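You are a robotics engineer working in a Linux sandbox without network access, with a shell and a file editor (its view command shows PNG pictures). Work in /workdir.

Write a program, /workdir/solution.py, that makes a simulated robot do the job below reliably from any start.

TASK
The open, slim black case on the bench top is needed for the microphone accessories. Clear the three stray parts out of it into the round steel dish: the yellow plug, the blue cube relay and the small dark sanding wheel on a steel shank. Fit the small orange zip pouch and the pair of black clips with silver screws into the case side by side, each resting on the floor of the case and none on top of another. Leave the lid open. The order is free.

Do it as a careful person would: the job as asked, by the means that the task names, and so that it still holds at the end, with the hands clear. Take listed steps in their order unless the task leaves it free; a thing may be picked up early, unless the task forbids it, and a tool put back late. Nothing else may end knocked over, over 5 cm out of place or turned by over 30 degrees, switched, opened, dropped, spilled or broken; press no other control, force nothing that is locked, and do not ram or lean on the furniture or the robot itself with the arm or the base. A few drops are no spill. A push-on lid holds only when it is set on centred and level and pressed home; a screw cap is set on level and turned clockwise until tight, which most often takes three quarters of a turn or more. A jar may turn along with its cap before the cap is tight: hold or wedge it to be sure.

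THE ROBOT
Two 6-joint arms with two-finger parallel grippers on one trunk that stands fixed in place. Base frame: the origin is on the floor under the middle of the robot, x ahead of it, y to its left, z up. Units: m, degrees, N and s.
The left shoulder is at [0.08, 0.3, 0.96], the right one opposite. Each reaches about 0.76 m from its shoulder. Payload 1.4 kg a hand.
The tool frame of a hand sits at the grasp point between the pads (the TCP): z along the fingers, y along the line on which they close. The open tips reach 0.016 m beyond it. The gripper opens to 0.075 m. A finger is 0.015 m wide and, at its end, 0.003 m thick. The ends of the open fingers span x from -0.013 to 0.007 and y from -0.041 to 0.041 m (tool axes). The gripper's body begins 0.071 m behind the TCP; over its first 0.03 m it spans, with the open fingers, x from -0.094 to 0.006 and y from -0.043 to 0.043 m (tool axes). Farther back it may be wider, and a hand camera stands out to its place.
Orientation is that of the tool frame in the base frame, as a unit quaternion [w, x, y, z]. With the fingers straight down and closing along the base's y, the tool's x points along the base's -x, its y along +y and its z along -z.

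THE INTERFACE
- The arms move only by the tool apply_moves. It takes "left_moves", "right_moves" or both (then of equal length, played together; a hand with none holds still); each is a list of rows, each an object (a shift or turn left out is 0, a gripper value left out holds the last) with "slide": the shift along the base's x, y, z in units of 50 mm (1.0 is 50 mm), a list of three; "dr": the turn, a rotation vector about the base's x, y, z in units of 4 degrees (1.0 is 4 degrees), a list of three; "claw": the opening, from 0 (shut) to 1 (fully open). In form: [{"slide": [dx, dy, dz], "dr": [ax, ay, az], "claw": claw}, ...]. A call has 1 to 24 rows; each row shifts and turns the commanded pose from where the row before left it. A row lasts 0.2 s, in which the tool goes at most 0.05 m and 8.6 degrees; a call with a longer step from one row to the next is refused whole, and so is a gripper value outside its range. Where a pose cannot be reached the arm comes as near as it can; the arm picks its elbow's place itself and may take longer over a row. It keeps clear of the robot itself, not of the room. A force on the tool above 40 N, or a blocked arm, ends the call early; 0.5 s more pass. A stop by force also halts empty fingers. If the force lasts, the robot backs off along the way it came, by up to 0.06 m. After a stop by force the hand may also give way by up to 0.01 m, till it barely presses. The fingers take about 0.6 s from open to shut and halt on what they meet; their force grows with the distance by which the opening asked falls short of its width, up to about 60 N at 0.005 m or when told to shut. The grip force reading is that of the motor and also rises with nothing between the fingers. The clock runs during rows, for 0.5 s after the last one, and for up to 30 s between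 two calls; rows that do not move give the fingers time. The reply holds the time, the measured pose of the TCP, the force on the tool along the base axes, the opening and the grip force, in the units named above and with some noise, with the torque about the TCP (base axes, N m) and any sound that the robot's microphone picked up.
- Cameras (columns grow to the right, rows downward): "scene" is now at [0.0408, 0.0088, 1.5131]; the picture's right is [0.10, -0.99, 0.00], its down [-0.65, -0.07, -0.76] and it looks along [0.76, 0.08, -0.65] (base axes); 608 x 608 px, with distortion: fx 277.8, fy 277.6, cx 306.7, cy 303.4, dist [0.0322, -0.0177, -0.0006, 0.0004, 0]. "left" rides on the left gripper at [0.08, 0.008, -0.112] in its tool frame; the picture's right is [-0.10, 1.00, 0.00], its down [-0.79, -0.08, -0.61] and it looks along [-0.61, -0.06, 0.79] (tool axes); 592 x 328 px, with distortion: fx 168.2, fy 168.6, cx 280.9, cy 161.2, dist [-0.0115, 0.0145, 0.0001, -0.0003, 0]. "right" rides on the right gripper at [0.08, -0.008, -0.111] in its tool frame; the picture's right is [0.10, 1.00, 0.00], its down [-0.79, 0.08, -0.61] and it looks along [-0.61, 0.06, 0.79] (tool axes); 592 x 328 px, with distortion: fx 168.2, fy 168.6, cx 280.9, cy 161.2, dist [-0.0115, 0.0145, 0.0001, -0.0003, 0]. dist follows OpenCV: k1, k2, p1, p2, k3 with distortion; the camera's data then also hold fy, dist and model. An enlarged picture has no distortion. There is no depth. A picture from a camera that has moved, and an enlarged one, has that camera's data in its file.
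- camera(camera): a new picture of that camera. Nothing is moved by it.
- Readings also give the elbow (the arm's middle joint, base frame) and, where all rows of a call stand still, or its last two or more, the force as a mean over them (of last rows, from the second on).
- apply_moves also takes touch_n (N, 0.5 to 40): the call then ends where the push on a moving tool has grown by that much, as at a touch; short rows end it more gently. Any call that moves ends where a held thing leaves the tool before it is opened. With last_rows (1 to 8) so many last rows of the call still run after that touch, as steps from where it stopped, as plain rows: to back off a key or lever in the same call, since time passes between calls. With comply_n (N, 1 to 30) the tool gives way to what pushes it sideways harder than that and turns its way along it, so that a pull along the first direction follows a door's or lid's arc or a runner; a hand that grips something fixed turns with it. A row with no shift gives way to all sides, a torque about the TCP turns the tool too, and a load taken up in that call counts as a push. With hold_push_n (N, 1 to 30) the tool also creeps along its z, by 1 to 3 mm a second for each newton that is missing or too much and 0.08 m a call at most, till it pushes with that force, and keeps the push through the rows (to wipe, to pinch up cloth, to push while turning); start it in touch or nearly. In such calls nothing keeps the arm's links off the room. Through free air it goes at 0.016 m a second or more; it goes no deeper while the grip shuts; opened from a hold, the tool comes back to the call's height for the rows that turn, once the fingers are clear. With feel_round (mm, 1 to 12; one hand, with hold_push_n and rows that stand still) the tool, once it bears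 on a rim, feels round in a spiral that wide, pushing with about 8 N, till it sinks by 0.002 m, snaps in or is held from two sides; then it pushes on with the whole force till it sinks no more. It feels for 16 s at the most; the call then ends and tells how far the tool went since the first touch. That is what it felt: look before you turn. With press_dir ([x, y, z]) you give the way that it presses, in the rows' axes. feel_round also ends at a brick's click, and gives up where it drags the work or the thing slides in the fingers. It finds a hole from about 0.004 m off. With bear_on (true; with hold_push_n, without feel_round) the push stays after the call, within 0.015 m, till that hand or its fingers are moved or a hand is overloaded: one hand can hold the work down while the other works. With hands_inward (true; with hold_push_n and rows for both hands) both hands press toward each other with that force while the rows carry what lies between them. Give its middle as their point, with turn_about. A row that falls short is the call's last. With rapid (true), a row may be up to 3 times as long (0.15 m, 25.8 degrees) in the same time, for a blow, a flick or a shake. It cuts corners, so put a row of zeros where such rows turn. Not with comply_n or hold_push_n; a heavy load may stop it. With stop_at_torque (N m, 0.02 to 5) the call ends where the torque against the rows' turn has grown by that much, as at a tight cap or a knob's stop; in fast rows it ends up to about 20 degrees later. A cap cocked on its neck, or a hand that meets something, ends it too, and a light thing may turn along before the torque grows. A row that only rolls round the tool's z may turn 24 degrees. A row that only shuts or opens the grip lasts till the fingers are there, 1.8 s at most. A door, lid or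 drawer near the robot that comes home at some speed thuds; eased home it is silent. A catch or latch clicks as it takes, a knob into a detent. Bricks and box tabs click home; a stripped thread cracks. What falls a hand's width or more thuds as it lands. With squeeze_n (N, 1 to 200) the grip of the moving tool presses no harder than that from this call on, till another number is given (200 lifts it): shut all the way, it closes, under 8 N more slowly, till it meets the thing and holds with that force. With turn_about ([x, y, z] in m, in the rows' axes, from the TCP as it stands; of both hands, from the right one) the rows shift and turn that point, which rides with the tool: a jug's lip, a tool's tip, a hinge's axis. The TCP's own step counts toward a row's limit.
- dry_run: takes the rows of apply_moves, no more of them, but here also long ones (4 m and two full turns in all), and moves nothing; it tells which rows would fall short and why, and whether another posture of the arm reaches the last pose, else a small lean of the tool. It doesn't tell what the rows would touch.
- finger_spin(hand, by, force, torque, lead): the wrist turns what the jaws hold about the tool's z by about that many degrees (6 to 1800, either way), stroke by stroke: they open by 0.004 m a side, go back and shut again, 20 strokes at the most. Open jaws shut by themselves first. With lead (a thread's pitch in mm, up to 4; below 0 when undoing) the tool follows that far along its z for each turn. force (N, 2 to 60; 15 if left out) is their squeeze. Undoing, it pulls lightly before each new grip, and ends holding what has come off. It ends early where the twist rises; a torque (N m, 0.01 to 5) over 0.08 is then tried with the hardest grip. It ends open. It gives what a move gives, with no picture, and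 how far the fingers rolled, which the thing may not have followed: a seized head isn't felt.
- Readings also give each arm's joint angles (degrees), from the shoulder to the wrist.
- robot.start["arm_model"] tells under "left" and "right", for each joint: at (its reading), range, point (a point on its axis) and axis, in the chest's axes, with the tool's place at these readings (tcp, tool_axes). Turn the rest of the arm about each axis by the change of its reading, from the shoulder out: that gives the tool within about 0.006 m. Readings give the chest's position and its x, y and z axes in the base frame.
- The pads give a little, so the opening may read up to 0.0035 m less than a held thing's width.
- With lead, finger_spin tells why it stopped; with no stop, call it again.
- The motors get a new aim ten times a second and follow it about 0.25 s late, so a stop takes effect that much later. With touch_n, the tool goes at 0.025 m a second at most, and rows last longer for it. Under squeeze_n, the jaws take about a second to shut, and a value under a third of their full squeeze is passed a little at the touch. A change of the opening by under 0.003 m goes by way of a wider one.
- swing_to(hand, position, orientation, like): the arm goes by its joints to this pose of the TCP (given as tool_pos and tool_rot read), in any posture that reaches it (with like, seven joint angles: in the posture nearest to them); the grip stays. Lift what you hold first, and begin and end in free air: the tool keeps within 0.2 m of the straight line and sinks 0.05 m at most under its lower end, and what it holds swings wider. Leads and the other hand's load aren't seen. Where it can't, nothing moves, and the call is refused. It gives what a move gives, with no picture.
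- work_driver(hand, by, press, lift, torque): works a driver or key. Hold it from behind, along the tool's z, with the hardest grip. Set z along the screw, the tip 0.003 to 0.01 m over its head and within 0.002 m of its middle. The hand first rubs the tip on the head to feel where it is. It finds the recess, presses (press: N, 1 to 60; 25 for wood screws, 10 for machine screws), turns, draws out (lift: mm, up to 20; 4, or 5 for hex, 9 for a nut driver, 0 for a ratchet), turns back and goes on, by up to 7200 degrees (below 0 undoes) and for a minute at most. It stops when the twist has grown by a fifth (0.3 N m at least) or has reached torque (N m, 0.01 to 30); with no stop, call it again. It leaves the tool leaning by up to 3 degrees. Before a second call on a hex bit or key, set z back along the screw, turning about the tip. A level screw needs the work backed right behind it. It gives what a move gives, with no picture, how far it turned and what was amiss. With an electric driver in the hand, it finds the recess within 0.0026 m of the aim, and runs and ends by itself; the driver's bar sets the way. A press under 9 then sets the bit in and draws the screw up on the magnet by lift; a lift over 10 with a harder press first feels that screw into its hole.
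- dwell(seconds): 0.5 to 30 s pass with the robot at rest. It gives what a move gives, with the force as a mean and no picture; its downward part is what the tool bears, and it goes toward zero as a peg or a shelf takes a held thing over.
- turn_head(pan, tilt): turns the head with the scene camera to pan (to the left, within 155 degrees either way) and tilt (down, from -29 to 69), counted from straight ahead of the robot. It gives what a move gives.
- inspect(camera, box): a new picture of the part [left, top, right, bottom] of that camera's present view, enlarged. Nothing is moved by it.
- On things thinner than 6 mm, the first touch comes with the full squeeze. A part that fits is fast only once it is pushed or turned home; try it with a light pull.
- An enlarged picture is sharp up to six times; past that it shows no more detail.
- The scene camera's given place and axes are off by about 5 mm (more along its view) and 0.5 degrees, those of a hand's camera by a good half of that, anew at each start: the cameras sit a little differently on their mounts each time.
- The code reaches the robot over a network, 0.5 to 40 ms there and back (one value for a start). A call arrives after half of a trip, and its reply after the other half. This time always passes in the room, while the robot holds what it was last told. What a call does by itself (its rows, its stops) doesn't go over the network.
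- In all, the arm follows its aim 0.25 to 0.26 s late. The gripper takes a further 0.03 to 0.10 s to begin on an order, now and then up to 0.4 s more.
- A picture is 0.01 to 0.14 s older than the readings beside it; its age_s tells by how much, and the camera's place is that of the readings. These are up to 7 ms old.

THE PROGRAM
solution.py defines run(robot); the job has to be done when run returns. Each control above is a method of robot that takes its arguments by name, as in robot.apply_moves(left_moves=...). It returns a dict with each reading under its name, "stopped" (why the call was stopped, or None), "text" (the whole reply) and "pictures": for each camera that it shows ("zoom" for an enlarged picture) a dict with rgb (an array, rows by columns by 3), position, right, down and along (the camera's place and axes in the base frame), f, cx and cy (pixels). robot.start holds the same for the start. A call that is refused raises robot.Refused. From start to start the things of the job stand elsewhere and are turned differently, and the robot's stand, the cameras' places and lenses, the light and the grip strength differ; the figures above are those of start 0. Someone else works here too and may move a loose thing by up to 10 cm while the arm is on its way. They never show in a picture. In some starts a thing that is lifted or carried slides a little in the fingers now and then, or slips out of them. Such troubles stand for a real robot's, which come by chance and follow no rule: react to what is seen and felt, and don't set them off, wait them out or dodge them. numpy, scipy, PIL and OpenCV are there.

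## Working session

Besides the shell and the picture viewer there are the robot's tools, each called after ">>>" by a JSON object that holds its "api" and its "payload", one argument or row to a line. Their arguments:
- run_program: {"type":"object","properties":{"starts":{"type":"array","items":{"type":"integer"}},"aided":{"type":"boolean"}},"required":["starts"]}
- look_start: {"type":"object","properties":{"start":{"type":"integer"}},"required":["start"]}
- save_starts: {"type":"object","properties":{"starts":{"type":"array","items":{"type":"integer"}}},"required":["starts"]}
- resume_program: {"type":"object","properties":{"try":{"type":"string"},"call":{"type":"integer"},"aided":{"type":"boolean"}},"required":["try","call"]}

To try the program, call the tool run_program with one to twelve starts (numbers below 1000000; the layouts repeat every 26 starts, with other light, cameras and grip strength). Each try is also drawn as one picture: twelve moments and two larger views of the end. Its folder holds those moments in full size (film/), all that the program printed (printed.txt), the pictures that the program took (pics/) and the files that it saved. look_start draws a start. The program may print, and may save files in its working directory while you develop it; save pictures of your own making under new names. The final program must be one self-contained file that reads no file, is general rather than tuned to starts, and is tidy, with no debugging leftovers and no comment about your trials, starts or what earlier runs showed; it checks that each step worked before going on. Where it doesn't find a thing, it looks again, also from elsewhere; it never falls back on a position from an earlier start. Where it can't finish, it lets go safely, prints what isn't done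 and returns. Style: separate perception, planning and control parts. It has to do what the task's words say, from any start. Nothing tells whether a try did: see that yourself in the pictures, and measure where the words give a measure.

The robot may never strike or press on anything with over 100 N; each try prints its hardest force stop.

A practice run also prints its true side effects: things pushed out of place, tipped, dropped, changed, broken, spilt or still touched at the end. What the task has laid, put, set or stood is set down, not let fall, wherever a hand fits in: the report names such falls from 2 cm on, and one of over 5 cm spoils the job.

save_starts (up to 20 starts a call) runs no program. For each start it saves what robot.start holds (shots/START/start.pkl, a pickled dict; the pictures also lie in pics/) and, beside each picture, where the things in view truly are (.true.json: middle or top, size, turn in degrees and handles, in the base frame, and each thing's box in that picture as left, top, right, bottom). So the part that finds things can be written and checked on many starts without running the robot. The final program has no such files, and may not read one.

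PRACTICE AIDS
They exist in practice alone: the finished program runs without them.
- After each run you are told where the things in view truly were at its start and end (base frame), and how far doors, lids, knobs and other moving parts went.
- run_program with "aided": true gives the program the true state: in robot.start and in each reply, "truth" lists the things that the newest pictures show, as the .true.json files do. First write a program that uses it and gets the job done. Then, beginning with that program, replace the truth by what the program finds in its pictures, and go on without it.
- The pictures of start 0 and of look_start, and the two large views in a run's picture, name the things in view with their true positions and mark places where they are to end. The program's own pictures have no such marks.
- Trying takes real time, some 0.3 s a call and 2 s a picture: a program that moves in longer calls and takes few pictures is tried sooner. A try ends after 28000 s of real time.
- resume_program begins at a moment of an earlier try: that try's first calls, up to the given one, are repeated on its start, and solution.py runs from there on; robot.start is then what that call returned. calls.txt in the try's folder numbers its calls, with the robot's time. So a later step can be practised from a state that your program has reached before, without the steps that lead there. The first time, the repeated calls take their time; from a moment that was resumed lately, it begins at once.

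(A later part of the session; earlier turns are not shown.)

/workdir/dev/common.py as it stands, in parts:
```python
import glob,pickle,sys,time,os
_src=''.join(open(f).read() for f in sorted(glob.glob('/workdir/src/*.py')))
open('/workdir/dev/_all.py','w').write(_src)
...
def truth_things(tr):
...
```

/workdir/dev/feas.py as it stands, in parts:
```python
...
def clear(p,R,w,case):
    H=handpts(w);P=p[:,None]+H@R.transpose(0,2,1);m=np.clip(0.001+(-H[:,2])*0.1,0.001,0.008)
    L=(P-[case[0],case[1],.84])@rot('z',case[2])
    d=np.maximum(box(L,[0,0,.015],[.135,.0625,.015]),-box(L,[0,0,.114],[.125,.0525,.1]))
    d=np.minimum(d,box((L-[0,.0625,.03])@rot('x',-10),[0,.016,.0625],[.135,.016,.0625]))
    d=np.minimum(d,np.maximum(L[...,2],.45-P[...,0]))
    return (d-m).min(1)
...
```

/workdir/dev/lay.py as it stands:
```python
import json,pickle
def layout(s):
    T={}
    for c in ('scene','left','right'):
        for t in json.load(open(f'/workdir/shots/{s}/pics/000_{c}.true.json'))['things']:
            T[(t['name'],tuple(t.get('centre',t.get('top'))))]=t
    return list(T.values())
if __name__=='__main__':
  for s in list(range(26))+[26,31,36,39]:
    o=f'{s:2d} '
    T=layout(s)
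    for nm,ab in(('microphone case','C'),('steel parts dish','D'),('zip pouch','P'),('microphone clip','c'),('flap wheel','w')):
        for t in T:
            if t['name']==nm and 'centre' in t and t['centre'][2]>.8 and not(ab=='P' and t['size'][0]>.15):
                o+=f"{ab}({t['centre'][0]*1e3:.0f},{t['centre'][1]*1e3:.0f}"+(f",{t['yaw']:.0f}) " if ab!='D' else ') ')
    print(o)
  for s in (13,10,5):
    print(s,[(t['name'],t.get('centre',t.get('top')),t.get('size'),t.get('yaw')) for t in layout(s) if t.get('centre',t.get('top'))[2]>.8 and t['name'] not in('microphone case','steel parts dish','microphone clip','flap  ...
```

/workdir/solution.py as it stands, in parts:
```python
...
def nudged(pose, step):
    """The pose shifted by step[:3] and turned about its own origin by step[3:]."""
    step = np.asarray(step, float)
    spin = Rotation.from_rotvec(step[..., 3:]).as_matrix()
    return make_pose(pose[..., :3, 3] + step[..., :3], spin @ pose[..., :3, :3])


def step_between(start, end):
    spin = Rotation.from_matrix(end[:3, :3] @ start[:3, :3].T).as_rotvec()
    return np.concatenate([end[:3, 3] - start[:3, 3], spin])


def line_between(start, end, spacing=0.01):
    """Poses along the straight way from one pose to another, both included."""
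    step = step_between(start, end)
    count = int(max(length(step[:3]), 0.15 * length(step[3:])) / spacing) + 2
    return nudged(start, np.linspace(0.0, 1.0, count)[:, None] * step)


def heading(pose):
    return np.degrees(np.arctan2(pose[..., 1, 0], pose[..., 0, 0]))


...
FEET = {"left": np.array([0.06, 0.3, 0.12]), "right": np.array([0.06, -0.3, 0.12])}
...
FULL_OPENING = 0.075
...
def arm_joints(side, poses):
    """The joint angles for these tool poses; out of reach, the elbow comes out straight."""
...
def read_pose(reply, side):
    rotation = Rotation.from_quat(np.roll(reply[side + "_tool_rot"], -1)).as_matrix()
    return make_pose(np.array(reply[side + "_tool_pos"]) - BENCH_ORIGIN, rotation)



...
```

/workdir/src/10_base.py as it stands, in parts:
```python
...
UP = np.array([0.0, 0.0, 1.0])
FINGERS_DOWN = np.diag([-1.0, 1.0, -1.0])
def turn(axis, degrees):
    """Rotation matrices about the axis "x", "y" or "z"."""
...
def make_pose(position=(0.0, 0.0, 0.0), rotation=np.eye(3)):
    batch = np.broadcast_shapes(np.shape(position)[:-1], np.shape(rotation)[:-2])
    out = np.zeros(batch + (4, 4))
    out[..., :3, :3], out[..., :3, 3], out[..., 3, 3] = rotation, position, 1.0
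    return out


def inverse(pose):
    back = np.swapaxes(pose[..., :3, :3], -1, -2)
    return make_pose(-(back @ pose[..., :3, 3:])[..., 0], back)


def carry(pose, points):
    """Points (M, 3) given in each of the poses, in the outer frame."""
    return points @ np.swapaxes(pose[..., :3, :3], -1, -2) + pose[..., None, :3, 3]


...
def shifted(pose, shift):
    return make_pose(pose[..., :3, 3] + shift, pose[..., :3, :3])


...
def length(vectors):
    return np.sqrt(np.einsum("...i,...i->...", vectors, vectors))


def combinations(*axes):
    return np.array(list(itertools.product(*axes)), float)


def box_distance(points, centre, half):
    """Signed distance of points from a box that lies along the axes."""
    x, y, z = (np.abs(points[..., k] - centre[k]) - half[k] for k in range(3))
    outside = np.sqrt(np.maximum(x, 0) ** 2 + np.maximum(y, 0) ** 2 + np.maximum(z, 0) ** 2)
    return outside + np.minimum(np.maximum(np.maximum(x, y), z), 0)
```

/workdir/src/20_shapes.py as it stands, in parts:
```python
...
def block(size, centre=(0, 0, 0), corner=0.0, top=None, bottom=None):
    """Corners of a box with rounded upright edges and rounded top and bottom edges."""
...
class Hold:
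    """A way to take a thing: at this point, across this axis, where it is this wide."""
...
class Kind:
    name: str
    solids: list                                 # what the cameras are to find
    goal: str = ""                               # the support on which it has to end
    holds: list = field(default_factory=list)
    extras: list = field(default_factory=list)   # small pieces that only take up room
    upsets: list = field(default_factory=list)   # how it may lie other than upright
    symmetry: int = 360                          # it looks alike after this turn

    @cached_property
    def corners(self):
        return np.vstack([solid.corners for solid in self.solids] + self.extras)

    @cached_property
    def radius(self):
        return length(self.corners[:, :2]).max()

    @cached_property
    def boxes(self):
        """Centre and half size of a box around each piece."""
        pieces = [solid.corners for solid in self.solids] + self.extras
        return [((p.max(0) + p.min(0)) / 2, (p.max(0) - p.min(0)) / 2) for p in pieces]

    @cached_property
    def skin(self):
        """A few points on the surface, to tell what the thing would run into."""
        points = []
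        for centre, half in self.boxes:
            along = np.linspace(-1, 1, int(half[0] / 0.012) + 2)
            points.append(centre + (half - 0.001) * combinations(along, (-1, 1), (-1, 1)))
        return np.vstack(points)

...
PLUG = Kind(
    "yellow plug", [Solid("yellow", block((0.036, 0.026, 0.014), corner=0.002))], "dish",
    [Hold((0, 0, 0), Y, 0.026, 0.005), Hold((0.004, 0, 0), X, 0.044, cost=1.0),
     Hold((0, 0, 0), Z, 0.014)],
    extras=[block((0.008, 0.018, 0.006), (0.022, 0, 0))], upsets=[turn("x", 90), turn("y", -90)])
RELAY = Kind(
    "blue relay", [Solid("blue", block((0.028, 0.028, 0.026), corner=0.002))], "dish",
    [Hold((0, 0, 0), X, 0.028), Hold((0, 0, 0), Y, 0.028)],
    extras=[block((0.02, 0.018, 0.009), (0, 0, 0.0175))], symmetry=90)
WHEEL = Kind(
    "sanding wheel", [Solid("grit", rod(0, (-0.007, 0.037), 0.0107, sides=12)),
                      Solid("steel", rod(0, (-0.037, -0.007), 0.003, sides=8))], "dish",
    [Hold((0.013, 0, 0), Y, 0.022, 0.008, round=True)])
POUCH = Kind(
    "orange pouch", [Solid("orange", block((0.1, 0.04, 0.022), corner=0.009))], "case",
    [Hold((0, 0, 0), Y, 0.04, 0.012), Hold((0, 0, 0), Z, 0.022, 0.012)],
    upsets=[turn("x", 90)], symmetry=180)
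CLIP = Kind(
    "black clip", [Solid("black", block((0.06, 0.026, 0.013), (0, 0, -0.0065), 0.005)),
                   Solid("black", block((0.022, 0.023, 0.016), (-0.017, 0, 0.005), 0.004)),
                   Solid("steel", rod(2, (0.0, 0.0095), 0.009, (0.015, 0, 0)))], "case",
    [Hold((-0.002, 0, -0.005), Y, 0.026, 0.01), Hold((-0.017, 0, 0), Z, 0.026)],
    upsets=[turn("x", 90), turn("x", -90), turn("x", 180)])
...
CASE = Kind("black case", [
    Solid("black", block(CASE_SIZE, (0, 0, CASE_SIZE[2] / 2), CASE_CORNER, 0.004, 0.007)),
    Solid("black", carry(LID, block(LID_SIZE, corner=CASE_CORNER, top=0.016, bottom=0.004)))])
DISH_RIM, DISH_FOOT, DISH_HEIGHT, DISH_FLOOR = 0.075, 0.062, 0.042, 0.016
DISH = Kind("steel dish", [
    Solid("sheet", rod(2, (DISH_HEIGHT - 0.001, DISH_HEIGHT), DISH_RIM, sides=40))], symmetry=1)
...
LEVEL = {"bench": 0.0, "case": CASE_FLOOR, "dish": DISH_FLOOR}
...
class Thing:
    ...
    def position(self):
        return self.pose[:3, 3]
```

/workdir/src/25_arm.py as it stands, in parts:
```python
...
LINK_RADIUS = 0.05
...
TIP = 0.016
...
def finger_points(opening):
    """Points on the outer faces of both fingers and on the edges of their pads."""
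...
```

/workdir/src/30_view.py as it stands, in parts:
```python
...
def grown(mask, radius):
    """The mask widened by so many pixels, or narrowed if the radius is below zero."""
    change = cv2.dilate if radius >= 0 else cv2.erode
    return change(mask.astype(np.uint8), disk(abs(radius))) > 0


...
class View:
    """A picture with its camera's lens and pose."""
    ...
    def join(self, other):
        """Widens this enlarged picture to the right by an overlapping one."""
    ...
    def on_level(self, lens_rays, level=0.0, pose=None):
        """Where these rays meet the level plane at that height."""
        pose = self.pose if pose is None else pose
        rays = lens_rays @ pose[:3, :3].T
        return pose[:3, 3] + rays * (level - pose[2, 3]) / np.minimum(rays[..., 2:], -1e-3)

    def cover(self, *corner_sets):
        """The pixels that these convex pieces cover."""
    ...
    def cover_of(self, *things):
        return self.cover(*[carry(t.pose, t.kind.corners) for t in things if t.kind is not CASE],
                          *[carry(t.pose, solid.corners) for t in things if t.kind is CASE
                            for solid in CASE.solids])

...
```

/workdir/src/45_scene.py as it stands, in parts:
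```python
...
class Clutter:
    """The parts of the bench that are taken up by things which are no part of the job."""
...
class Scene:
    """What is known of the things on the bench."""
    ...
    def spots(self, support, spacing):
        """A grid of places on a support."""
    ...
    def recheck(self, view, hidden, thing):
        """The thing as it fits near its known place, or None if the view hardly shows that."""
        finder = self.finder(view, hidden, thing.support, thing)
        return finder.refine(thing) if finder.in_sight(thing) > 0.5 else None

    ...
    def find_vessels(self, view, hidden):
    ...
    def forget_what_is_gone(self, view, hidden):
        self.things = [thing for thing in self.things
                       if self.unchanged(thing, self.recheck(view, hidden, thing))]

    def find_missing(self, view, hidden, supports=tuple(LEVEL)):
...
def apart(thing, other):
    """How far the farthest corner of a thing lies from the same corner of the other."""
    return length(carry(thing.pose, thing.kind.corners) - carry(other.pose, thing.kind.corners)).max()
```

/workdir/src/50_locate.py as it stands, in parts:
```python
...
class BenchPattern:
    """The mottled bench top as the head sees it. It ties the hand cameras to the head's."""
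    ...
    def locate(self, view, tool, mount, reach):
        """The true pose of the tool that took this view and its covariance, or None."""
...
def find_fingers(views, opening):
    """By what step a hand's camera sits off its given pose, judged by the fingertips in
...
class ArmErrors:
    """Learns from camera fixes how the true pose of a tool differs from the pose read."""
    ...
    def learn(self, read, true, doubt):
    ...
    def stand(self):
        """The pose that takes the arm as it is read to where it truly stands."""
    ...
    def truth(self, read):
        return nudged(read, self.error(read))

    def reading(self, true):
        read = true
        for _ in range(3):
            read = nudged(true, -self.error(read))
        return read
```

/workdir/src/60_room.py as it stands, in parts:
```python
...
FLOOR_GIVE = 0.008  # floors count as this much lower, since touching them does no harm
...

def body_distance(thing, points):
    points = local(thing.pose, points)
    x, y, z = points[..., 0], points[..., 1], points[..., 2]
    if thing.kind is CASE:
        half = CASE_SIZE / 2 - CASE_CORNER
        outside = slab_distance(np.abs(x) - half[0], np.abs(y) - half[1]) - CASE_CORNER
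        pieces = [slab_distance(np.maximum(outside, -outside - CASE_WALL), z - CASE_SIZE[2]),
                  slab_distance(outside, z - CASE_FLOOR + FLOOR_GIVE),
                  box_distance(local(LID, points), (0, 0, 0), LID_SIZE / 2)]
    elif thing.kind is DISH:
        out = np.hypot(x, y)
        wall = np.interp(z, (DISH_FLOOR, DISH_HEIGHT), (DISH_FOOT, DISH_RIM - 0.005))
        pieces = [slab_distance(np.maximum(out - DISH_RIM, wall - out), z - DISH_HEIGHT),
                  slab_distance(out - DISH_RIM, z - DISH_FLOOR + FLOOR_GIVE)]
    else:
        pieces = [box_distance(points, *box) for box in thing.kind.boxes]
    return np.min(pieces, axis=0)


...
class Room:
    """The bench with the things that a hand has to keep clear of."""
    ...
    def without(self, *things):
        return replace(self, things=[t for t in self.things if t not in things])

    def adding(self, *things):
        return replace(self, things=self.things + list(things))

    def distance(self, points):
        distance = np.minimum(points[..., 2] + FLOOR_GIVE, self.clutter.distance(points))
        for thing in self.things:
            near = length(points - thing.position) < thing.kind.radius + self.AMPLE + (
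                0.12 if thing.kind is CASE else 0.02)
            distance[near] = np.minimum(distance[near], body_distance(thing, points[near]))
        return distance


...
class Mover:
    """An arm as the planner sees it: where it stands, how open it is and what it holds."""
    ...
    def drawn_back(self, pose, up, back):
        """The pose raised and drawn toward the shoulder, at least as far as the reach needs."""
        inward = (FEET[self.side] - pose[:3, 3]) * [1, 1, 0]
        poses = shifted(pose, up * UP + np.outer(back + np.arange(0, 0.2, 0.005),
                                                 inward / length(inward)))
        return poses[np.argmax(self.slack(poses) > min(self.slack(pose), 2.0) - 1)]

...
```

```bash
cd /workdir && python3 - <<'E'
s=open('src/20_shapes.py').read()
s=s.replace('''    symmetry: int = 360                          # it looks alike after this turn
''','''    symmetry: int = 360                          # it looks alike after this turn
    rounding: float = 0.002                      # the radius of its edges
''')
s=s.replace('''        """Centre and half size of a box around each piece."""
        pieces = [solid.corners for solid in self.solids] + self.extras
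        return [((p.max(0) + p.min(0)) / 2, (p.max(0) - p.min(0)) / 2) for p in pieces]
''','''        """Centre, half size and edge radius of a box around each piece."""
        pieces = [solid.corners for solid in self.solids] + self.extras
        halves = [np.ptp(piece, axis=0) / 2 for piece in pieces]
        return [(piece.min(axis=0) + half, half, min(self.rounding, half.min()))
                for piece, half in zip(pieces, halves)]
''')
s=s.replace("for centre, half in self.boxes:","for centre, half, edge in self.boxes:").replace("(half - 0.001) *","(half - 0.2 * edge) *")
s=s.replace("round=True)])","round=True)], rounding=0.009)").replace("symmetry=180)","symmetry=180, rounding=0.008)")
open('src/20_shapes.py','w').write(s)
s=open('src/60_room.py').read()
s=s.replace("[box_distance(points, *box) for box in thing.kind.boxes]","[box_distance(points, centre, half - edge) - edge\n                  for centre, half, edge in thing.kind.boxes]")
open('src/60_room.py','w').write(s)
E
cat > src/70_plan.py <<'E'
# ======================================================================================
# Planning: taking a thing and laying it down elsewhere
# ======================================================================================

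LEAST_CLEARANCE = 0.0015
CARRY_HEIGHT = DISH_HEIGHT + 0.013
LETTING_GO = 0.012  # by this much the fingers open to let a thing go


def short_of(value, wanted, unit):
    """A cost that grows as a value falls short."""
    return (np.maximum(wanted - value, 0.0) / unit) ** 2


def tightness(clearance):
    return np.where(clearance < LEAST_CLEARANCE, np.inf, short_of(clearance, 0.008, 0.004))


def hand_rotation(yaw, bank, pitch):
    """Fingers that close across `yaw`, along a line that is `bank` off level."""
    return turn("z", yaw) @ turn("x", bank) @ turn("y", pitch) @ FINGERS_DOWN


def lowest(rotations, points):
    return (rotations[..., 2, :] @ points.T).min(axis=-1)


@dataclass
class Stop:
    """Where the fingers shut or open, with the poses above it for the empty and the full hand."""
    pose: np.ndarray
    opening: float
    cost: float
    above_empty: np.ndarray = None
    above_full: np.ndarray = None


@dataclass
class Grip:
    stop: Stop
    hold: Hold
    pitch: float
    in_hand: np.ndarray  # the thing's pose in the tool's frame once the fingers have squared it


@dataclass
class Transfer:
    side: str
    thing: Thing
    grip: Grip
    release: Stop
    laid: Thing

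    @property
    def cost(self):
        return self.grip.stop.cost + self.release.cost

    @property
    def load(self):
        return carry(self.grip.in_hand, self.thing.kind.skin)


def rate_poses(mover, room, poses, costs, count):
    """The costs with those of reach and room added; only the best so many are looked into."""
    slack = mover.slack(poses)
    costs = np.where(slack < 0, np.inf, costs + short_of(slack, 10.0, 10.0))
    best = np.argsort(costs)[:min(count, np.isfinite(costs).sum())]
    rated = np.full(len(costs), np.inf)
    rated[best] = costs[best] + tightness(mover.clearance(room, poses[best]))
    return rated


def grips_by(mover, room, thing, hold):
    """The best grip by this hold for each side from which, and each slant at which, it is taken."""
    across = thing.pose[:3, :3] @ hold.across
    if abs(across[2]) > 0.3:
        return
    square = np.degrees(np.arctan2(across[1], across[0])) - 90
    groups = (square, square + 180), range(-60, 61, 5)
    yaw, pitch, skew, bank, aside = combinations(
        *groups, (-15, 0, 15), range(-30, 31, 5), (-1, 0, 1) if hold.play else (0,)).T
    rotations = hand_rotation(yaw + skew, bank, pitch)
    points = carry(thing.pose, np.array([hold.point])) + np.outer(aside * hold.play,
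                                                                  turn("z", square)[:, 0])
    tip, up_the_pad = np.array([0.001, 0.0, TIP]), np.array([-0.35, 0.0, -1.0])
    tip_height = LEVEL[thing.support] + 0.002 - lowest(rotations, finger_points(mover.opening) - tip)
    depth = np.minimum((points[:, 2] - tip_height) / (rotations[:, 2] @ up_the_pad), 0.02)
    pads = tip + np.outer(depth, up_the_pad)
    poses = make_pose(points - (rotations @ pads[..., None])[..., 0], rotations)
    costs = (hold.cost + (bank / (20 if hold.round else 10)) ** 2 + (skew / 11) ** 2
             + (pitch / 50) ** 2 + 0.5 * aside**2 + short_of(depth, 0.006, 0.003))
    costs = rate_poses(mover, room, poses, np.where(depth < 0.002, np.inf, costs), 2500)
    by_group = costs.reshape(len(groups[0]) * len(groups[1]), -1)
    for k in by_group.argmin(axis=1) + np.arange(0, by_group.size, by_group.shape[1]):
        if np.isfinite(costs[k]):
            squared = hand_rotation(yaw[k], 0.0, pitch[k])
            in_hand = inverse(make_pose(points[k] - squared @ pads[k], squared)) @ thing.pose
            yield Grip(Stop(poses[k], mover.opening, costs[k]), hold, pitch[k], in_hand)


def add_ways_up(mover, room, stop, thing, load):
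    """Adds to a stop how the hand comes and goes; its cost gets infinite if it cannot."""
    def way_up(hand, obstacles, rise):
        closing, along = stop.pose[:3, 1], stop.pose[:3, 2]
        tops = [shifted(stop.pose, way * rise / way[2])
                for way in (UP - closing * closing[2], UP - along, -along)]
        tops.append(hand.drawn_back(stop.pose, rise, 0.0))
        lines = np.linspace(stop.pose, np.array(tops), 10)
        clearance = hand.clearance(obstacles, lines)
        costs = tightness(clearance).mean(axis=0) + tightness(clearance[-1] - 0.003)
        costs[hand.slack(lines[-1]) < -2] = np.inf
        return tops[costs.argmin()], costs.min()

    mover = replace(mover, opening=stop.opening)
    top = max(carry(thing.pose, thing.kind.corners)[:, 2].max() + 0.013, CARRY_HEIGHT)
    level = LEVEL[thing.support]
    stop.above_empty, empty = way_up(mover, room.adding(thing), top - level)
    stop.above_full, full = way_up(replace(mover, load=load), room, CARRY_HEIGHT - level)
    stop.cost += empty + full


def find_grips(mover, room, thing):
    best = {}
    for hold, spare in itertools.product(thing.kind.holds, (0.011, 0.018)):
        for grip in grips_by(replace(mover, opening=hold.width + spare), room, thing, hold):
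            key = hold, grip.pitch, (grip.in_hand[:3, :3] @ hold.across)[1] > 0
            if key not in best or grip.stop.cost < best[key].stop.cost:
                best[key] = grip
    for grip in best.values():
        add_ways_up(mover, room.without(thing), grip.stop, thing, carry(grip.in_hand, thing.kind.skin))
    return [grip for grip in best.values() if np.isfinite(grip.stop.cost)]


def find_places(room, thing, support, spots, rng):
    """Poses in which the thing could lie, and costs for being cramped or for wasting room."""
    rotations = turn("z", rng.uniform(0, 360, 4000)) @ thing.pose[:3, :3]
    poses = make_pose(rng.choice(spots, 4000) + UP * thing.kind.depth(rotations[0]), rotations)
    skin = carry(poses, thing.kind.skin)
    skin[..., 2] = LEVEL[support] + 0.008
    clearance = room.distance(skin).min(axis=1) - (0.004 if support == "dish" else 0.008)
    poses, clearance = poses[clearance > 0][:1200], clearance[clearance > 0][:1200]
    costs = short_of(clearance, 0.007, 0.006)
    if support != "bench":
        probes = spots[::7] + UP * 0.012
        free = np.clip(Room.AMPLE, 0, room.sideways_distance(probes)).clip(0, None) ** 2
        left = [np.minimum(free, body_distance(Thing(thing.kind, pose), probes).clip(0, None) ** 2).sum()
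                for pose in poses]
        costs += 4 * (np.max(left, initial=0) - np.array(left)) / free.sum()
    return poses, costs


def releases_for(mover, room, thing, grip, places, place_costs, rng):
    """The best poses in which a hand with this grip could let go, each with the thing's place."""
    count = 6000
    chosen = rng.integers(len(places), size=count)
    bank = rng.normal(0, 25 if grip.hold.round else 14, count)
    tilt = rng.normal(0, 7, count)
    level = (places @ inverse(grip.in_hand))[chosen]
    yaw = np.degrees(np.arctan2(level[:, 1, 1], level[:, 0, 1])) - 90
    rotations = hand_rotation(yaw, bank, grip.pitch + tilt)
    mover = replace(mover, opening=grip.hold.width + LETTING_GO)
    under = np.vstack([carry(grip.in_hand, thing.kind.corners), finger_points(grip.hold.width)])
    middle = grip.in_hand[:3, 3]
    drop = -lowest(rotations, under - middle) - thing.kind.depth(thing.pose[:3, :3])
    poses = make_pose(places[chosen, :3, 3] + np.outer(drop, UP) - rotations @ middle, rotations)
    costs = (place_costs[chosen] + (bank / (40 if grip.hold.round else 18)) ** 2
             + (tilt / 12) ** 2 + (drop / 0.007) ** 2)
    costs = rate_poses(mover, room, poses, np.where(drop > 0.012, np.inf, costs), 120)
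    return [(Stop(poses[k], mover.opening, costs[k]), places[chosen[k]])
            for k in np.argsort(costs)[:3] if np.isfinite(costs[k])]


def plan_transfers(mover, room, thing, support, spots, rng):
    """Ways to take the thing to one of the spots on a support, the better ones first."""
    grips, rest = find_grips(mover, room, thing), room.without(thing)
    if not grips or not len(spots):
        return
    places, costs = find_places(rest, thing, support, spots, rng)
    if not len(places):
        return
    transfers = sorted((Transfer(mover.side, thing, grip, stop, Thing(thing.kind, place, support))
                        for grip in grips
                        for stop, place in releases_for(mover, rest, thing, grip, places, costs, rng)),
                       key=lambda transfer: transfer.cost)[:40]
    for transfer in transfers:
        add_ways_up(mover, rest, transfer.release, transfer.laid, transfer.load)
    for transfer in sorted(transfers, key=lambda transfer: transfer.cost):
        loaded = replace(mover, opening=transfer.grip.hold.width, load=transfer.load)
        if np.isfinite(transfer.cost) and loaded.way(
                rest, transfer.grip.stop.above_full, transfer.release.above_full) is not None:
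            yield transfer


E
python3 - <<'E'
s=open('/workdir/src/60_room.py').read()
s=s.replace("def body_distance(thing, points):","def body_distance(thing, points, give=FLOOR_GIVE):").replace("CASE_FLOOR + FLOOR_GIVE","CASE_FLOOR + give").replace("DISH_FLOOR + FLOOR_GIVE","DISH_FLOOR + give")
s=s.replace('''    def distance(self, points):
        distance = np.minimum(points[..., 2] + FLOOR_GIVE,''','''    def distance(self, points, give=FLOOR_GIVE):
        distance = np.minimum(points[..., 2] + give,''').replace("body_distance(thing, points[near]))\n        return distance\n",'''body_distance(thing, points[near], give))
        return np.minimum(distance, self.AMPLE + LINK_RADIUS)

    def sideways_distance(self, points):
        return np.minimum(self.distance(points, give=1.0), self.AMPLE)
''')
s=s.replace("thing.kind.radius + self.AMPLE + (\n                0.12 if thing.kind is CASE else 0.02)","length(thing.kind.corners).max() + 0.07")
open('/workdir/src/60_room.py','w').write(s)
s=open('/workdir/src/70_plan.py').read()
s=s.replace('''    skin = carry(poses, thing.kind.skin)
    skin[..., 2] = LEVEL[support] + 0.008
    clearance = room.distance(skin).min(axis=1) - (0.004 if support == "dish" else 0.008)
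''','''    clearance = room.sideways_distance(carry(poses, thing.kind.skin)).min(axis=1)
    clearance -= 0.002 if support == "dish" else 0.008
''').replace("np.clip(Room.AMPLE, 0, room.sideways_distance(probes)).clip","room.sideways_distance(probes).clip")
open('/workdir/src/70_plan.py','w').write(s)
E
cat >> dev/common.py <<'E'
sys.path.insert(0,'/workdir/dev')
from lay import layout
class FakeClutter:
    def __init__(s,dy): s.dy=dy
    def distance(s,P):
        P=P*[1,1,0]-[0,s.dy,0]
        return np.minimum(np.minimum(box_distance(P,(.718,.56,0),(.132,.195,1)),box_distance(P,(.86,-.115,0),(.11,.135,1))),box_distance(P,(.565,.56,0),(.021,.1,1)))
def ideal(s):
    Lo=layout(s%26);T=truth_things(Lo);S=Scene()
    c=[t for t in T if t.kind is CASE][0];S.vessels=dict(case=c,dish=[t for t in T if t.kind is DISH][0])
    S.things=[Thing(k,c.pose@make_pose((x,-.025,.014+z)),'case') for k,x,z in((RELAY,.01,.013),(WHEEL,.077,.011),(PLUG,-.045,.007))]+sorted([t for t in T if t.kind in(POUCH,CLIP)],key=lambda t:t.kind is CLIP)
    S.clutter=FakeClutter([t['centre'][1] for t in Lo if t['name']=='borescope case right catch'][0]-.488);return S
def desc(t):
    f=lambda P:f"b{np.degrees(np.arcsin(P[2,1])):.0f} t{np.degrees(np.arccos(-P[2,2])):.0f}"
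    return f"{t.thing.kind.name[-5:]} {t.side[0]} {t.grip.stop.cost:.1f}+{t.release.cost:.1f} [{f(t.grip.stop.pose)} w{t.grip.hold.width*1e3:.0f}|{f(t.release.pose)}]"
E
cat > dev/plan1.py <<'E'
from common import *
rng=np.random.default_rng(0)
for s in map(int,sys.argv[1:]):
    S=ideal(s);t0=time.time();o=''
    for th in list(S.things):
        t=next(plan_transfers(Mover('left',make_pose()),Room(S.everything,S.clutter),th,th.kind.goal,S.spots(th.kind.goal,.003),rng),None)
        if t is None: o+=f' | {th.kind.name} NONE({len(find_grips(Mover("left",make_pose()),Room(S.everything,S.clutter),th))})'
        else: o+=' | '+desc(t);S.things.append(t.laid)
        S.things.remove(th)
    print(s,f'{time.time()-t0:.0f}s',o,flush=True)
E
export OMP_NUM_THREADS=1 OPENBLAS_NUM_THREADS=1; python3 dev/plan1.py 0 1 3 7 9 & python3 dev/plan1.py 12 14 17 21 22 13; wait
```

```text
0 2s  | blue relay NONE(5) | sanding wheel NONE(0) | yellow plug NONE(0) | pouch l 0.7+1.8 [b0 t40 w40|b13 t43] |  clip l 1.8+0.6 [b0 t35 w26|b-0 t38] |  clip l 1.8+0.9 [b0 t35 w26|b2 t35]
12 2s  | relay l 1.2+2.5 [b0 t40 w28|b-8 t50] | sanding wheel NONE(1) | yellow plug NONE(0) | pouch l 0.5+2.2 [b0 t35 w40|b16 t41] |  clip l 1.4+0.7 [b0 t30 w26|b1 t36] |  clip l 1.4+1.0 [b0 t30 w26|b-2 t33]
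1 2s  | relay l 1.2+1.6 [b0 t40 w28|b-7 t45] | sanding wheel NONE(1) | yellow plug NONE(0) | pouch l 0.7+1.7 [b0 t40 w40|b14 t44] |  clip l 1.4+0.8 [b0 t30 w26|b2 t35] |  clip l 1.4+2.3 [b0 t30 w26|b8 t37]
14 2s  | relay l 5.5+2.7 [b5 t50 w28|b-10 t55] | sanding wheel NONE(4) | yellow plug NONE(1) | pouch l 0.5+1.4 [b0 t35 w40|b10 t36] |  clip l 1.4+0.7 [b0 t30 w26|b6 t33] |  clip l 1.1+1.1 [b0 t25 w26|b3 t28]
3 2s  | relay l 1.0+0.5 [b0 t30 w28|b-1 t30] | wheel l 3.6+1.9 [b-20 t20 w22|b27 t27] | yellow plug NONE(0) | pouch l 0.7+1.0 [b0 t40 w40|b-10 t40] |  clip l 1.8+0.7 [b0 t35 w26|b-2 t35] |  clip l 1.4+1.2 [b0 t30 w26|b-0 t34]
17 2s  | relay l 1.2+1.4 [b0 t40 w28|b-0 t45] | wheel l 7.7+5.4 [b10 t36 w22|b-40 t49] | yellow plug NONE(1) | pouch l 0.7+1.1 [b0 t40 w40|b3 t40] |  clip l 1.8+2.1 [b0 t35 w26|b-2 t39] |  clip l 1.8+3.8 [b0 t35 w26|b-12 t42]
21 1s  | relay l 1.4+3.8 [b0 t45 w28|b-8 t52] | sanding wheel NONE(0) | yellow plug NONE(0) | pouch l 0.9+1.7 [b0 t45 w40|b3 t49] |  clip l 1.4+0.9 [b0 t30 w26|b-2 t36] |  clip l 1.8+0.9 [b0 t35 w26|b-5 t36]
7 2s  | relay l 1.2+1.3 [b0 t40 w28|b7 t44] | sanding wheel NONE(0) | yellow plug NONE(0) | pouch l 0.2+4.5 [b0 t20 w40|b-26 t32] |  clip l 2.3+0.8 [b0 t40 w26|b-1 t43] |  clip l 2.3+0.7 [b0 t40 w26|b-3 t44]
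9 1s  | relay l 3.4+3.6 [b5 t50 w28|b-6 t56] | sanding wheel NONE(0) | yellow plug NONE(0) | pouch l 0.5+2.4 [b0 t35 w40|b15 t41] |  clip l 1.8+0.7 [b0 t35 w26|b1 t38] |  clip l 1.4+0.8 [b0 t30 w26|b0 t35]
22 2s  | relay l 1.2+0.5 [b0 t40 w28|b-0 t42] | wheel l 4.7+1.6 [b-20 t20 w22|b-21 t21] | yellow plug NONE(0) | pouch l 0.3+3.5 [b5 t7 w40|b-24 t24] |  clip l 1.4+0.7 [b0 t30 w26|b3 t34] |  clip l 1.4+1.2 [b0 t30 w26|b1 t35]
13 1s  | blue relay NONE(0) | sanding wheel NONE(0) | yellow plug NONE(0) | pouch l 1.2+0.4 [b0 t35 w40|b2 t35] | black clip NONE(8) |  clip l 4.4+6.3 [b0 t40 w26|b-18 t57]
```

```bash
cd /workdir && python3 - <<'E'
s=open('src/70_plan.py').read()
s=s.replace("finger_points(mover.opening) - tip)","finger_points(hold.width) - tip)")
open('src/70_plan.py','w').write(s)
s=open('src/20_shapes.py').read()
s=s.replace("[Hold((0, 0, 0), Y, 0.026, 0.005), Hold((0.004, 0, 0), X, 0.044, cost=1.0),","[Hold((0, 0, 0.004), Y, 0.026, 0.005), Hold((0.004, 0, 0.003), X, 0.044, cost=1.0),")
s=s.replace("Hold((-0.002, 0, -0.005), Y","Hold((-0.002, 0, -0.002), Y")
open('src/20_shapes.py','w').write(s)
E
cat > src/80_control.py <<'E'
# ======================================================================================
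# Control
# ======================================================================================

class Setback(Exception):
    """A step has not worked; the job goes on with a new look at the bench."""


class Head:
    """The scene camera, which looks at the bench from one fixed pose."""

    def __init__(self, robot):
        self.robot = robot
        robot.turn_head(pan=3, tilt=48)
        self.lens = View(robot.start["pictures"]["scene"])

    def look(self):
        tiles = []
        for left in (-0.6, -0.04):
            box = np.array([[left, -0.33], [left + 0.57, 0.24]]) * self.lens.focal + self.lens.centre
            reply = self.robot.inspect(camera="scene", box=box.ravel().astype(int).tolist())
            tiles.append(View(reply["pictures"]["zoom"]))
        tiles[0].join(tiles[1])
        return tiles[0]


class Arm:
    """One arm with its gripper and camera. It is told true poses and makes up for its errors."""

    SQUEEZE = 30
    ROWS_A_CALL = 24

    def __init__(self, robot, side):
        self.robot, self.side, self.reply = robot, side, robot.start
        self.command = read_pose(robot.start, side)
        self.given_mount = inverse(self.command) @ View(robot.start["pictures"][side]).pose
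        self.mount = self.given_mount
        self.errors = ArmErrors(side)
        self.mirror = np.array([1, 1, 1, 1, 1, 1] if side == "left" else [-1, 1, 1, 1, -1, -1])

    @property
    def pose(self):
        return self.errors.truth(read_pose(self.reply, self.side))

    @property
    def opening(self):
        return self.reply[self.side + "_opening"]

    @property
    def mover(self):
        return Mover(self.side, self.errors.stand(), self.opening)

    def posture(self, joints):
        """The pose at these angles of the left arm, or at their mirror image for the right."""
        return self.mover.poses(self.mirror * np.array(joints, float))

    def play(self, rows, **options):
        self.reply = self.robot.apply_moves(**{self.side + "_moves": rows}, **options)
        if self.reply["stopped"] or "out of reach" in self.reply["text"]:
            self.command = read_pose(self.reply, self.side)
            note("STOP", self.reply["text"][:400])  #dev
            raise Setback(f"the {self.side} arm stopped short")

    def send(self, commands):
        """Runs through these poses, which are given as the arm would read them."""
        rows = []
        for command in commands:
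            step = step_between(self.command, command)
            slide, spin = step[:3] / 0.05, np.degrees(step[3:]) / 4
            count = int(max(length(slide) / 0.95, length(spin) / 2.1)) + 1
            rows += [{"slide": (slide / count).tolist(), "dr": (spin / count).tolist()}] * count
            self.command = command
        for first in range(0, len(rows), self.ROWS_A_CALL):
            self.play(rows[first:first + self.ROWS_A_CALL])

    def follow(self, way, stride=2):
        self.send([self.errors.reading(pose) for pose in way[::-stride][::-1]])

    def move_straight(self, pose, pace=0.008):
        self.follow(line_between(self.pose, pose, pace)[1:], stride=1)

    def settle(self, pose, height_tolerance=0.0015):
        """Shifts the command until the soft arm has come to the pose; returns what is left."""
        aim = self.errors.reading(pose)
        for _ in range(5):
            miss = pose[:3, 3] - self.pose[:3, 3]
            rising = np.abs(miss[2] - 0.0005) > height_tolerance
            if length(miss[:2]) < 0.0012 and not rising:
                break
            lead = self.command[:3, 3] - aim[:3, 3] + miss * [0.9, 0.9, 0.6 * rising]
            self.send([shifted(aim, np.clip(lead, [-0.008, -0.008, -0.013], [0.008, 0.008, 0.013]))])
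        miss = pose[:3, 3] - self.pose[:3, 3]
        note("   settle", _, "miss", miss * 1e3, "lead", (self.command - aim)[:3, 3] * 1e3, "elbow", arm_joints(self.side, aim)[2].round())  #dev
        return miss

    def open_to(self, width):
        self.play([{"claw": float(min(width / FULL_OPENING, 1.0))}])

    def shut(self):
        self.play([{"claw": 0.0}], squeeze_n=self.SQUEEZE)

    def holds(self, width):
        note("   opening", round(self.opening * 1e3, 1), "of", width * 1e3, self.reply[self.side + "_grasp_force"])  #dev
        return width - 0.011 < self.opening < width + 0.006

    def measure_mount(self):
        """By what step the camera sits off its given pose, as one look at the fingers tells."""
        x, y = View(self.robot.start["pictures"][self.side]).centre.astype(int).tolist()
        reply = self.robot.inspect(camera=self.side, box=[x - 70, y - 50, x + 70, y + 28])
        view = View(reply["pictures"]["zoom"])
        view.pose = self.given_mount
        return find_fingers([view], self.opening)

    def look(self, pattern):
        """A view from the hand at its true pose. Each look teaches the arm more of its errors."""
        view = View(self.robot.camera(camera=self.side)["pictures"][self.side])
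        read = view.pose @ inverse(self.given_mount)
        reach = 34 if len(self.errors.postures) < 3 else 12
        fix = pattern.locate(view, self.errors.truth(read), self.mount, reach)
        note("   fix", None if fix is None else (step_between(self.errors.truth(read), fix[0])[:3] * 1e3, np.sqrt(np.diag(fix[1]))[:3] * 1e3))  #dev
        if fix:
            self.errors.learn(read, *fix)
        view.pose = self.errors.truth(read) @ self.mount
        keep("hand", self.side, view.pose, self.mount, self.opening)  #dev
        return view

    def blind_spot(self, view, load=()):
        """The pixels of a view from this hand that the hand itself and its load cover."""
        fingers = finger_points(self.opening)
        pieces = [fingers[(side * fingers[:, 1] > 0) & (np.abs(fingers[:, 2] - z) < 0.021)]
                  for side in (-1, 1) for z in (-0.003, -0.041)]
        pieces.append(block((0.104, 0.15, 0.13), (-0.044, 0, -0.124)))
        tool = view.pose @ inverse(self.mount)
        return grown(view.cover(*[carry(tool, piece) for piece in [*pieces, *load]]), 3)


E
cat > src/90_job.py <<'E'
# ======================================================================================
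# The job
# ======================================================================================

PARKED = (34, 95, 95, 75, 0, 0)
CALIBRATING = ((-27, 72, 59, 73, 3, -64), (-26, 57, 46, 53, 3, -66), (-12, 82, 72, 75, 0, 0),
               (-22, 58, 43, 70, -3, 65))


class Job:
    ROUNDS = 14

    def __init__(self, robot):
        self.arms = {side: Arm(robot, side) for side in FEET}
        self.head = Head(robot)
        self.scene = Scene()
        self.pattern = None
        self.rng = np.random.default_rng(0)

    @property
    def room(self):
        return Room(self.scene.everything, self.scene.clutter)

    def travel(self, arm, pose, **load):
        way = replace(arm.mover, **load).way(self.room, arm.pose, pose)
        if way is None:
            raise Setback("no free way")
        arm.follow(way)

    def survey(self):
        view, scene = self.head.look(), self.scene
        hidden = view.on_level(view.all_rays)[..., 0] < BENCH_EDGE
        scene.find_vessels(view, hidden)
        scene.forget_what_is_gone(view, hidden)
        scene.find_missing(view, hidden)
        explained = view.cover_of(*scene.everything)
        scene.clutter = scene.clutter or Clutter(view, explained)
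        self.pattern = BenchPattern(view, explained)
        report(scene)  #dev

    def calibrate(self, arm):
        steps = []
        for joints in CALIBRATING[1:]:
            self.travel(arm, arm.posture(joints))
            steps.append(arm.measure_mount())
        arm.mount = nudged(arm.given_mount, np.median(steps, axis=0))
        note("mount", np.array(steps)[:, :3].ravel() * 1e3)  #dev
        for joints in CALIBRATING[::-1]:
            self.travel(arm, arm.posture(joints))
            arm.look(self.pattern)

    def transfer(self, plan):
        arm, thing, grip, release = self.arms[plan.side], plan.thing, plan.grip.stop, plan.release
        width = plan.grip.hold.width
        arm.open_to(grip.opening)
        self.travel(arm, grip.above_empty)
        view = arm.look(self.pattern)
        fit = self.scene.recheck(view, arm.blind_spot(view), thing)
        note("   seen", fit and (round(fit.score, 2), (fit.position - thing.position) * 1e3)); keep("check", thing)  #dev
        if fit and (fit.score < 0.15 or apart(fit, thing) > 0.008):
            raise Setback("it has moved")
        arm.settle(grip.above_empty, 0.01)
        arm.move_straight(grip.pose)
        arm.settle(grip.pose)
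        arm.look(self.pattern)  #dev
        arm.shut()
        if not arm.holds(width):
            arm.open_to(grip.opening)
            arm.move_straight(grip.above_empty)
            raise Setback("missed")
        self.scene.things.remove(thing)
        arm.move_straight(grip.above_full)
        if not arm.holds(width):
            raise Setback("lost")
        self.travel(arm, release.above_full, load=plan.load)
        if not arm.holds(width):
            raise Setback("lost")
        view = arm.look(self.pattern)
        vessel = self.scene.vessels.get(plan.laid.support)
        if vessel:
            fit = self.scene.recheck(view, arm.blind_spot(view, [plan.load]), vessel)
            note("   seen", fit and (round(fit.score, 2), (fit.position - vessel.position) * 1e3)); keep("check", vessel)  #dev
        arm.settle(release.above_full, 0.01)
        arm.move_straight(release.pose)
        arm.settle(shifted(release.pose, -0.002 * UP))
        arm.open_to(release.opening)
        arm.move_straight(release.above_empty)
        self.scene.things.append(plan.laid)
        view = arm.look(self.pattern)  #dev
        fit = self.scene.recheck(view, arm.blind_spot(view), plan.laid)  #dev
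        note("   seen", fit and (round(fit.score, 2), (fit.position - plan.laid.position) * 1e3)); keep("check", plan.laid)  #dev

    def next_plan(self):
        scene, arm = self.scene, self.arms["left"]
        for kind in (RELAY, WHEEL, PLUG, POUCH, CLIP):
            for thing in scene.things:
                if thing.kind is kind and thing.support != kind.goal:
                    for plan in plan_transfers(arm.mover, self.room, thing, kind.goal, scene.spots(kind.goal, 0.003), self.rng):
                        return plan
                    note("no plan", kind.name)  #dev

    def run(self):
        for arm in self.arms.values():
            arm.follow(arm.mover.leg(arm.pose, arm.posture(PARKED)))
        self.survey()
        arm = self.arms["left"]
        self.calibrate(arm)
        for _ in range(self.ROUNDS):
            plan = self.next_plan()
            if plan is None:
                break
            note("PLAN", desc(plan))  #dev
            try:
                self.transfer(plan)
            except Setback as setback:
                note("SETBACK", setback)  #dev
            self.travel(arm, arm.posture(PARKED))
            self.survey()


def run(robot):
    Job(robot).run()
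E
cat > dev/hook.py <<'E'


# ---- development hooks
import pickle, time, traceback
LOG = []; LINES = []; T0 = [0.0]; TRUTH = [None]
np.set_printoptions(suppress=True, precision=1, linewidth=250)
def note(*a): LINES.append(f"[{sum(e[0] != 'keep' for e in LOG) - 1}] " + " ".join(str(x) for x in a).replace("array", "").replace("np.float64", "").replace("np.float32", ""))
def plain(x): return (x.kind.name, x.pose.copy(), x.support, x.score) if isinstance(x, Thing) else x
def keep(*a): LOG.append(("keep", [plain(x) for x in a], None))
def desc(t):
    f = lambda P: f"b{np.degrees(np.arcsin(P[2,1])):.0f} t{np.degrees(np.arccos(min(1,-P[2,2]))):.0f}"
    return f"{t.thing.kind.name[-5:]}>{t.laid.support} {t.side[0]} {t.grip.stop.cost:.1f}+{t.release.cost:.1f} [{f(t.grip.stop.pose)} w{t.grip.hold.width*1e3:.0f}|{f(t.release.pose)}]"
def report(scene):
    keep("scene", *scene.everything)
    note("SCENE", *[f"{t.kind.name[-5:].strip()}:{t.support[0]}({t.position[0]*1e3:.0f},{t.position[1]*1e3:.0f},{heading(t.pose):.0f}{'' if t.pose[2,2] > .9 else 'U'}){t.score:.2f}" for t in scene.everything])
class Logged:
    def __init__(s, r): s._r = r; s.start = r.start; s.Refused = r.Refused; LOG.append(("start", {}, r.start))
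    def __getattr__(s, n):
        def f(**k):
            r = getattr(s._r, n)(**k); LOG.append((n, k, r))
            for key in r:
                if "sound" in key or "hear" in key: note("   SOUND", key, r[key])
            return r
        return f
_run = run
def run(robot):
    LOG.clear(); LINES.clear(); t = time.process_time()
    try: _run(Logged(robot))
    except Exception: note(traceback.format_exc()); print("CRASH", traceback.format_exc()[-600:])
    finally:
        note("cpu", round(time.process_time() - t))
        open("notes.txt", "w").write("\n".join(LINES) + "\n"); pickle.dump(LOG, open("log.pkl", "wb"))
E
cat > build.py <<'E'
import glob,sys
s=''.join(open(f).read() for f in sorted(glob.glob('/workdir/src/*.py')))
if 'final' in sys.argv: s=''.join(l for l in s.splitlines(True) if not l.rstrip().endswith('#dev'))
else: s+=open('/workdir/dev/hook.py').read()+''.join(open(f).read() for f in sys.argv[1:])
compile(s,'solution.py','exec');open('/workdir/solution.py','w').write(s);print(len(s.splitlines()),'lines')
E
python3 - <<'E'
s=open('/workdir/dev/common.py').read()
s=s.replace("sorted(glob.glob('/workdir/src/*.py')))","sorted(glob.glob('/workdir/src/*.py')))+open('/workdir/dev/hook.py').read()")
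s=s[:s.index('def desc')]
open('/workdir/dev/common.py','w').write(s)
E
export OMP_NUM_THREADS=1 OPENBLAS_NUM_THREADS=1; python3 dev/plan1.py 0 1 3 7 9 & python3 dev/plan1.py 12 14 17 21 22 19; wait; python3 build.py
```

```text
0 2s  | relay>dish l 9.5+4.0 [b-15 t52 w28|b-3 t57] | sanding wheel NONE(6) | yellow plug NONE(7) | pouch>case l 0.9+1.6 [b0 t45 w40|b7 t44] |  clip>case l 0.5+0.7 [b0 t35 w26|b-1 t35] |  clip>case l 0.5+0.7 [b0 t35 w26|b0 t36]
12 3s  | relay>dish l 1.2+2.5 [b0 t40 w28|b-8 t50] | sanding wheel NONE(11) | yellow plug NONE(7) | pouch>case l 0.7+1.8 [b0 t40 w40|b13 t39] |  clip>case l 0.5+0.6 [b0 t35 w26|b1 t39] |  clip>case l 0.5+1.1 [b0 t35 w26|b-0 t38]
1 3s  | relay>dish l 1.2+1.7 [b0 t40 w28|b-0 t45] | sanding wheel NONE(11) |  plug>dish l 2.0+3.5 [b0 t40 w44|b6 t53] | pouch>case l 0.7+1.7 [b0 t40 w40|b-12 t42] |  clip>case l 0.7+0.6 [b0 t40 w26|b-3 t41] |  clip>case l 0.7+1.0 [b0 t40 w26|b1 t39]
14 3s  | relay>dish l 1.2+5.6 [b0 t40 w28|b-0 t56] | wheel>dish l 7.6+13.9 [b15 t29 w22|b17 t60] | yellow plug NONE(13) | pouch>case l 0.5+1.3 [b0 t35 w40|b10 t38] |  clip>case l 0.4+0.7 [b0 t30 w26|b1 t33] |  clip>case l 0.4+0.5 [b0 t30 w26|b0 t32]
3 3s  | relay>dish l 1.0+0.5 [b0 t30 w28|b1 t29] | wheel>dish l 3.0+2.0 [b-20 t20 w22|b24 t24] |  plug>dish l 1.5+0.9 [b0 t30 w44|b-2 t29] | pouch>case l 0.7+1.6 [b0 t40 w40|b12 t43] |  clip>case l 0.5+0.7 [b0 t35 w26|b-1 t35] |  clip>case l 0.5+0.7 [b0 t35 w26|b-2 t36]
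17 3s  | relay>dish l 1.4+1.3 [b0 t45 w28|b1 t44] | sanding wheel NONE(9) |  plug>dish l 2.5+2.6 [b0 t45 w44|b-4 t52] | pouch>case l 0.7+1.0 [b0 t40 w40|b6 t40] |  clip>case l 0.4+1.7 [b0 t30 w26|b5 t30] |  clip>case l 0.2+3.1 [b0 t25 w26|b0 t29]
7 2s  | relay>dish l 1.2+1.3 [b0 t40 w28|b-3 t43] | sanding wheel NONE(0) |  plug>dish l 2.0+2.8 [b0 t40 w44|b1 t51] | pouch>case l 1.5+2.9 [b5 t35 w40|b18 t43] |  clip>case l 0.5+0.6 [b0 t35 w26|b-0 t38] |  clip>case l 0.7+0.6 [b0 t40 w26|b1 t42]
21 2s  | relay>dish l 1.4+3.1 [b0 t45 w28|b8 t55] | sanding wheel NONE(0) | yellow plug NONE(7) | pouch>case l 0.9+1.8 [b0 t45 w40|b13 t45] |  clip>case l 0.5+1.5 [b0 t35 w26|b1 t35] |  clip>case l 0.9+0.8 [b0 t45 w26|b-5 t46]
9 2s  | blue relay NONE(8) | sanding wheel NONE(6) | yellow plug NONE(7) | pouch>case l 0.7+2.4 [b0 t40 w40|b10 t44] |  clip>case l 0.5+1.6 [b0 t35 w26|b-1 t36] |  clip>case l 0.7+4.0 [b0 t40 w26|b-5 t41]
22 3s  | relay>dish l 1.2+0.4 [b0 t40 w28|b-2 t40] | wheel>dish l 4.2+2.1 [b-20 t20 w22|b-16 t16] |  plug>dish l 1.6+1.7 [b0 t30 w44|b-2 t21] | pouch>case l 0.3+3.5 [b5 t7 w40|b-21 t22] |  clip>case l 0.5+1.8 [b0 t35 w26|b1 t37] |  clip>case l 0.5+2.0 [b0 t35 w26|b-2 t37]
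19 4s  | relay>dish l 1.1+0.9 [b0 t35 w28|b-3 t34] | wheel>dish l 4.8+2.4 [b10 t41 w22|b-11 t46] |  plug>dish l 1.8+4.0 [b0 t35 w44|b14 t42] | pouch>case l 0.7+0.8 [b0 t40 w40|b5 t40] |  clip>case l 0.4+0.5 [b0 t30 w26|b-3 t29] |  clip>case l 0.4+0.9 [b0 t30 w26|b0 t29]
1531 lines
```

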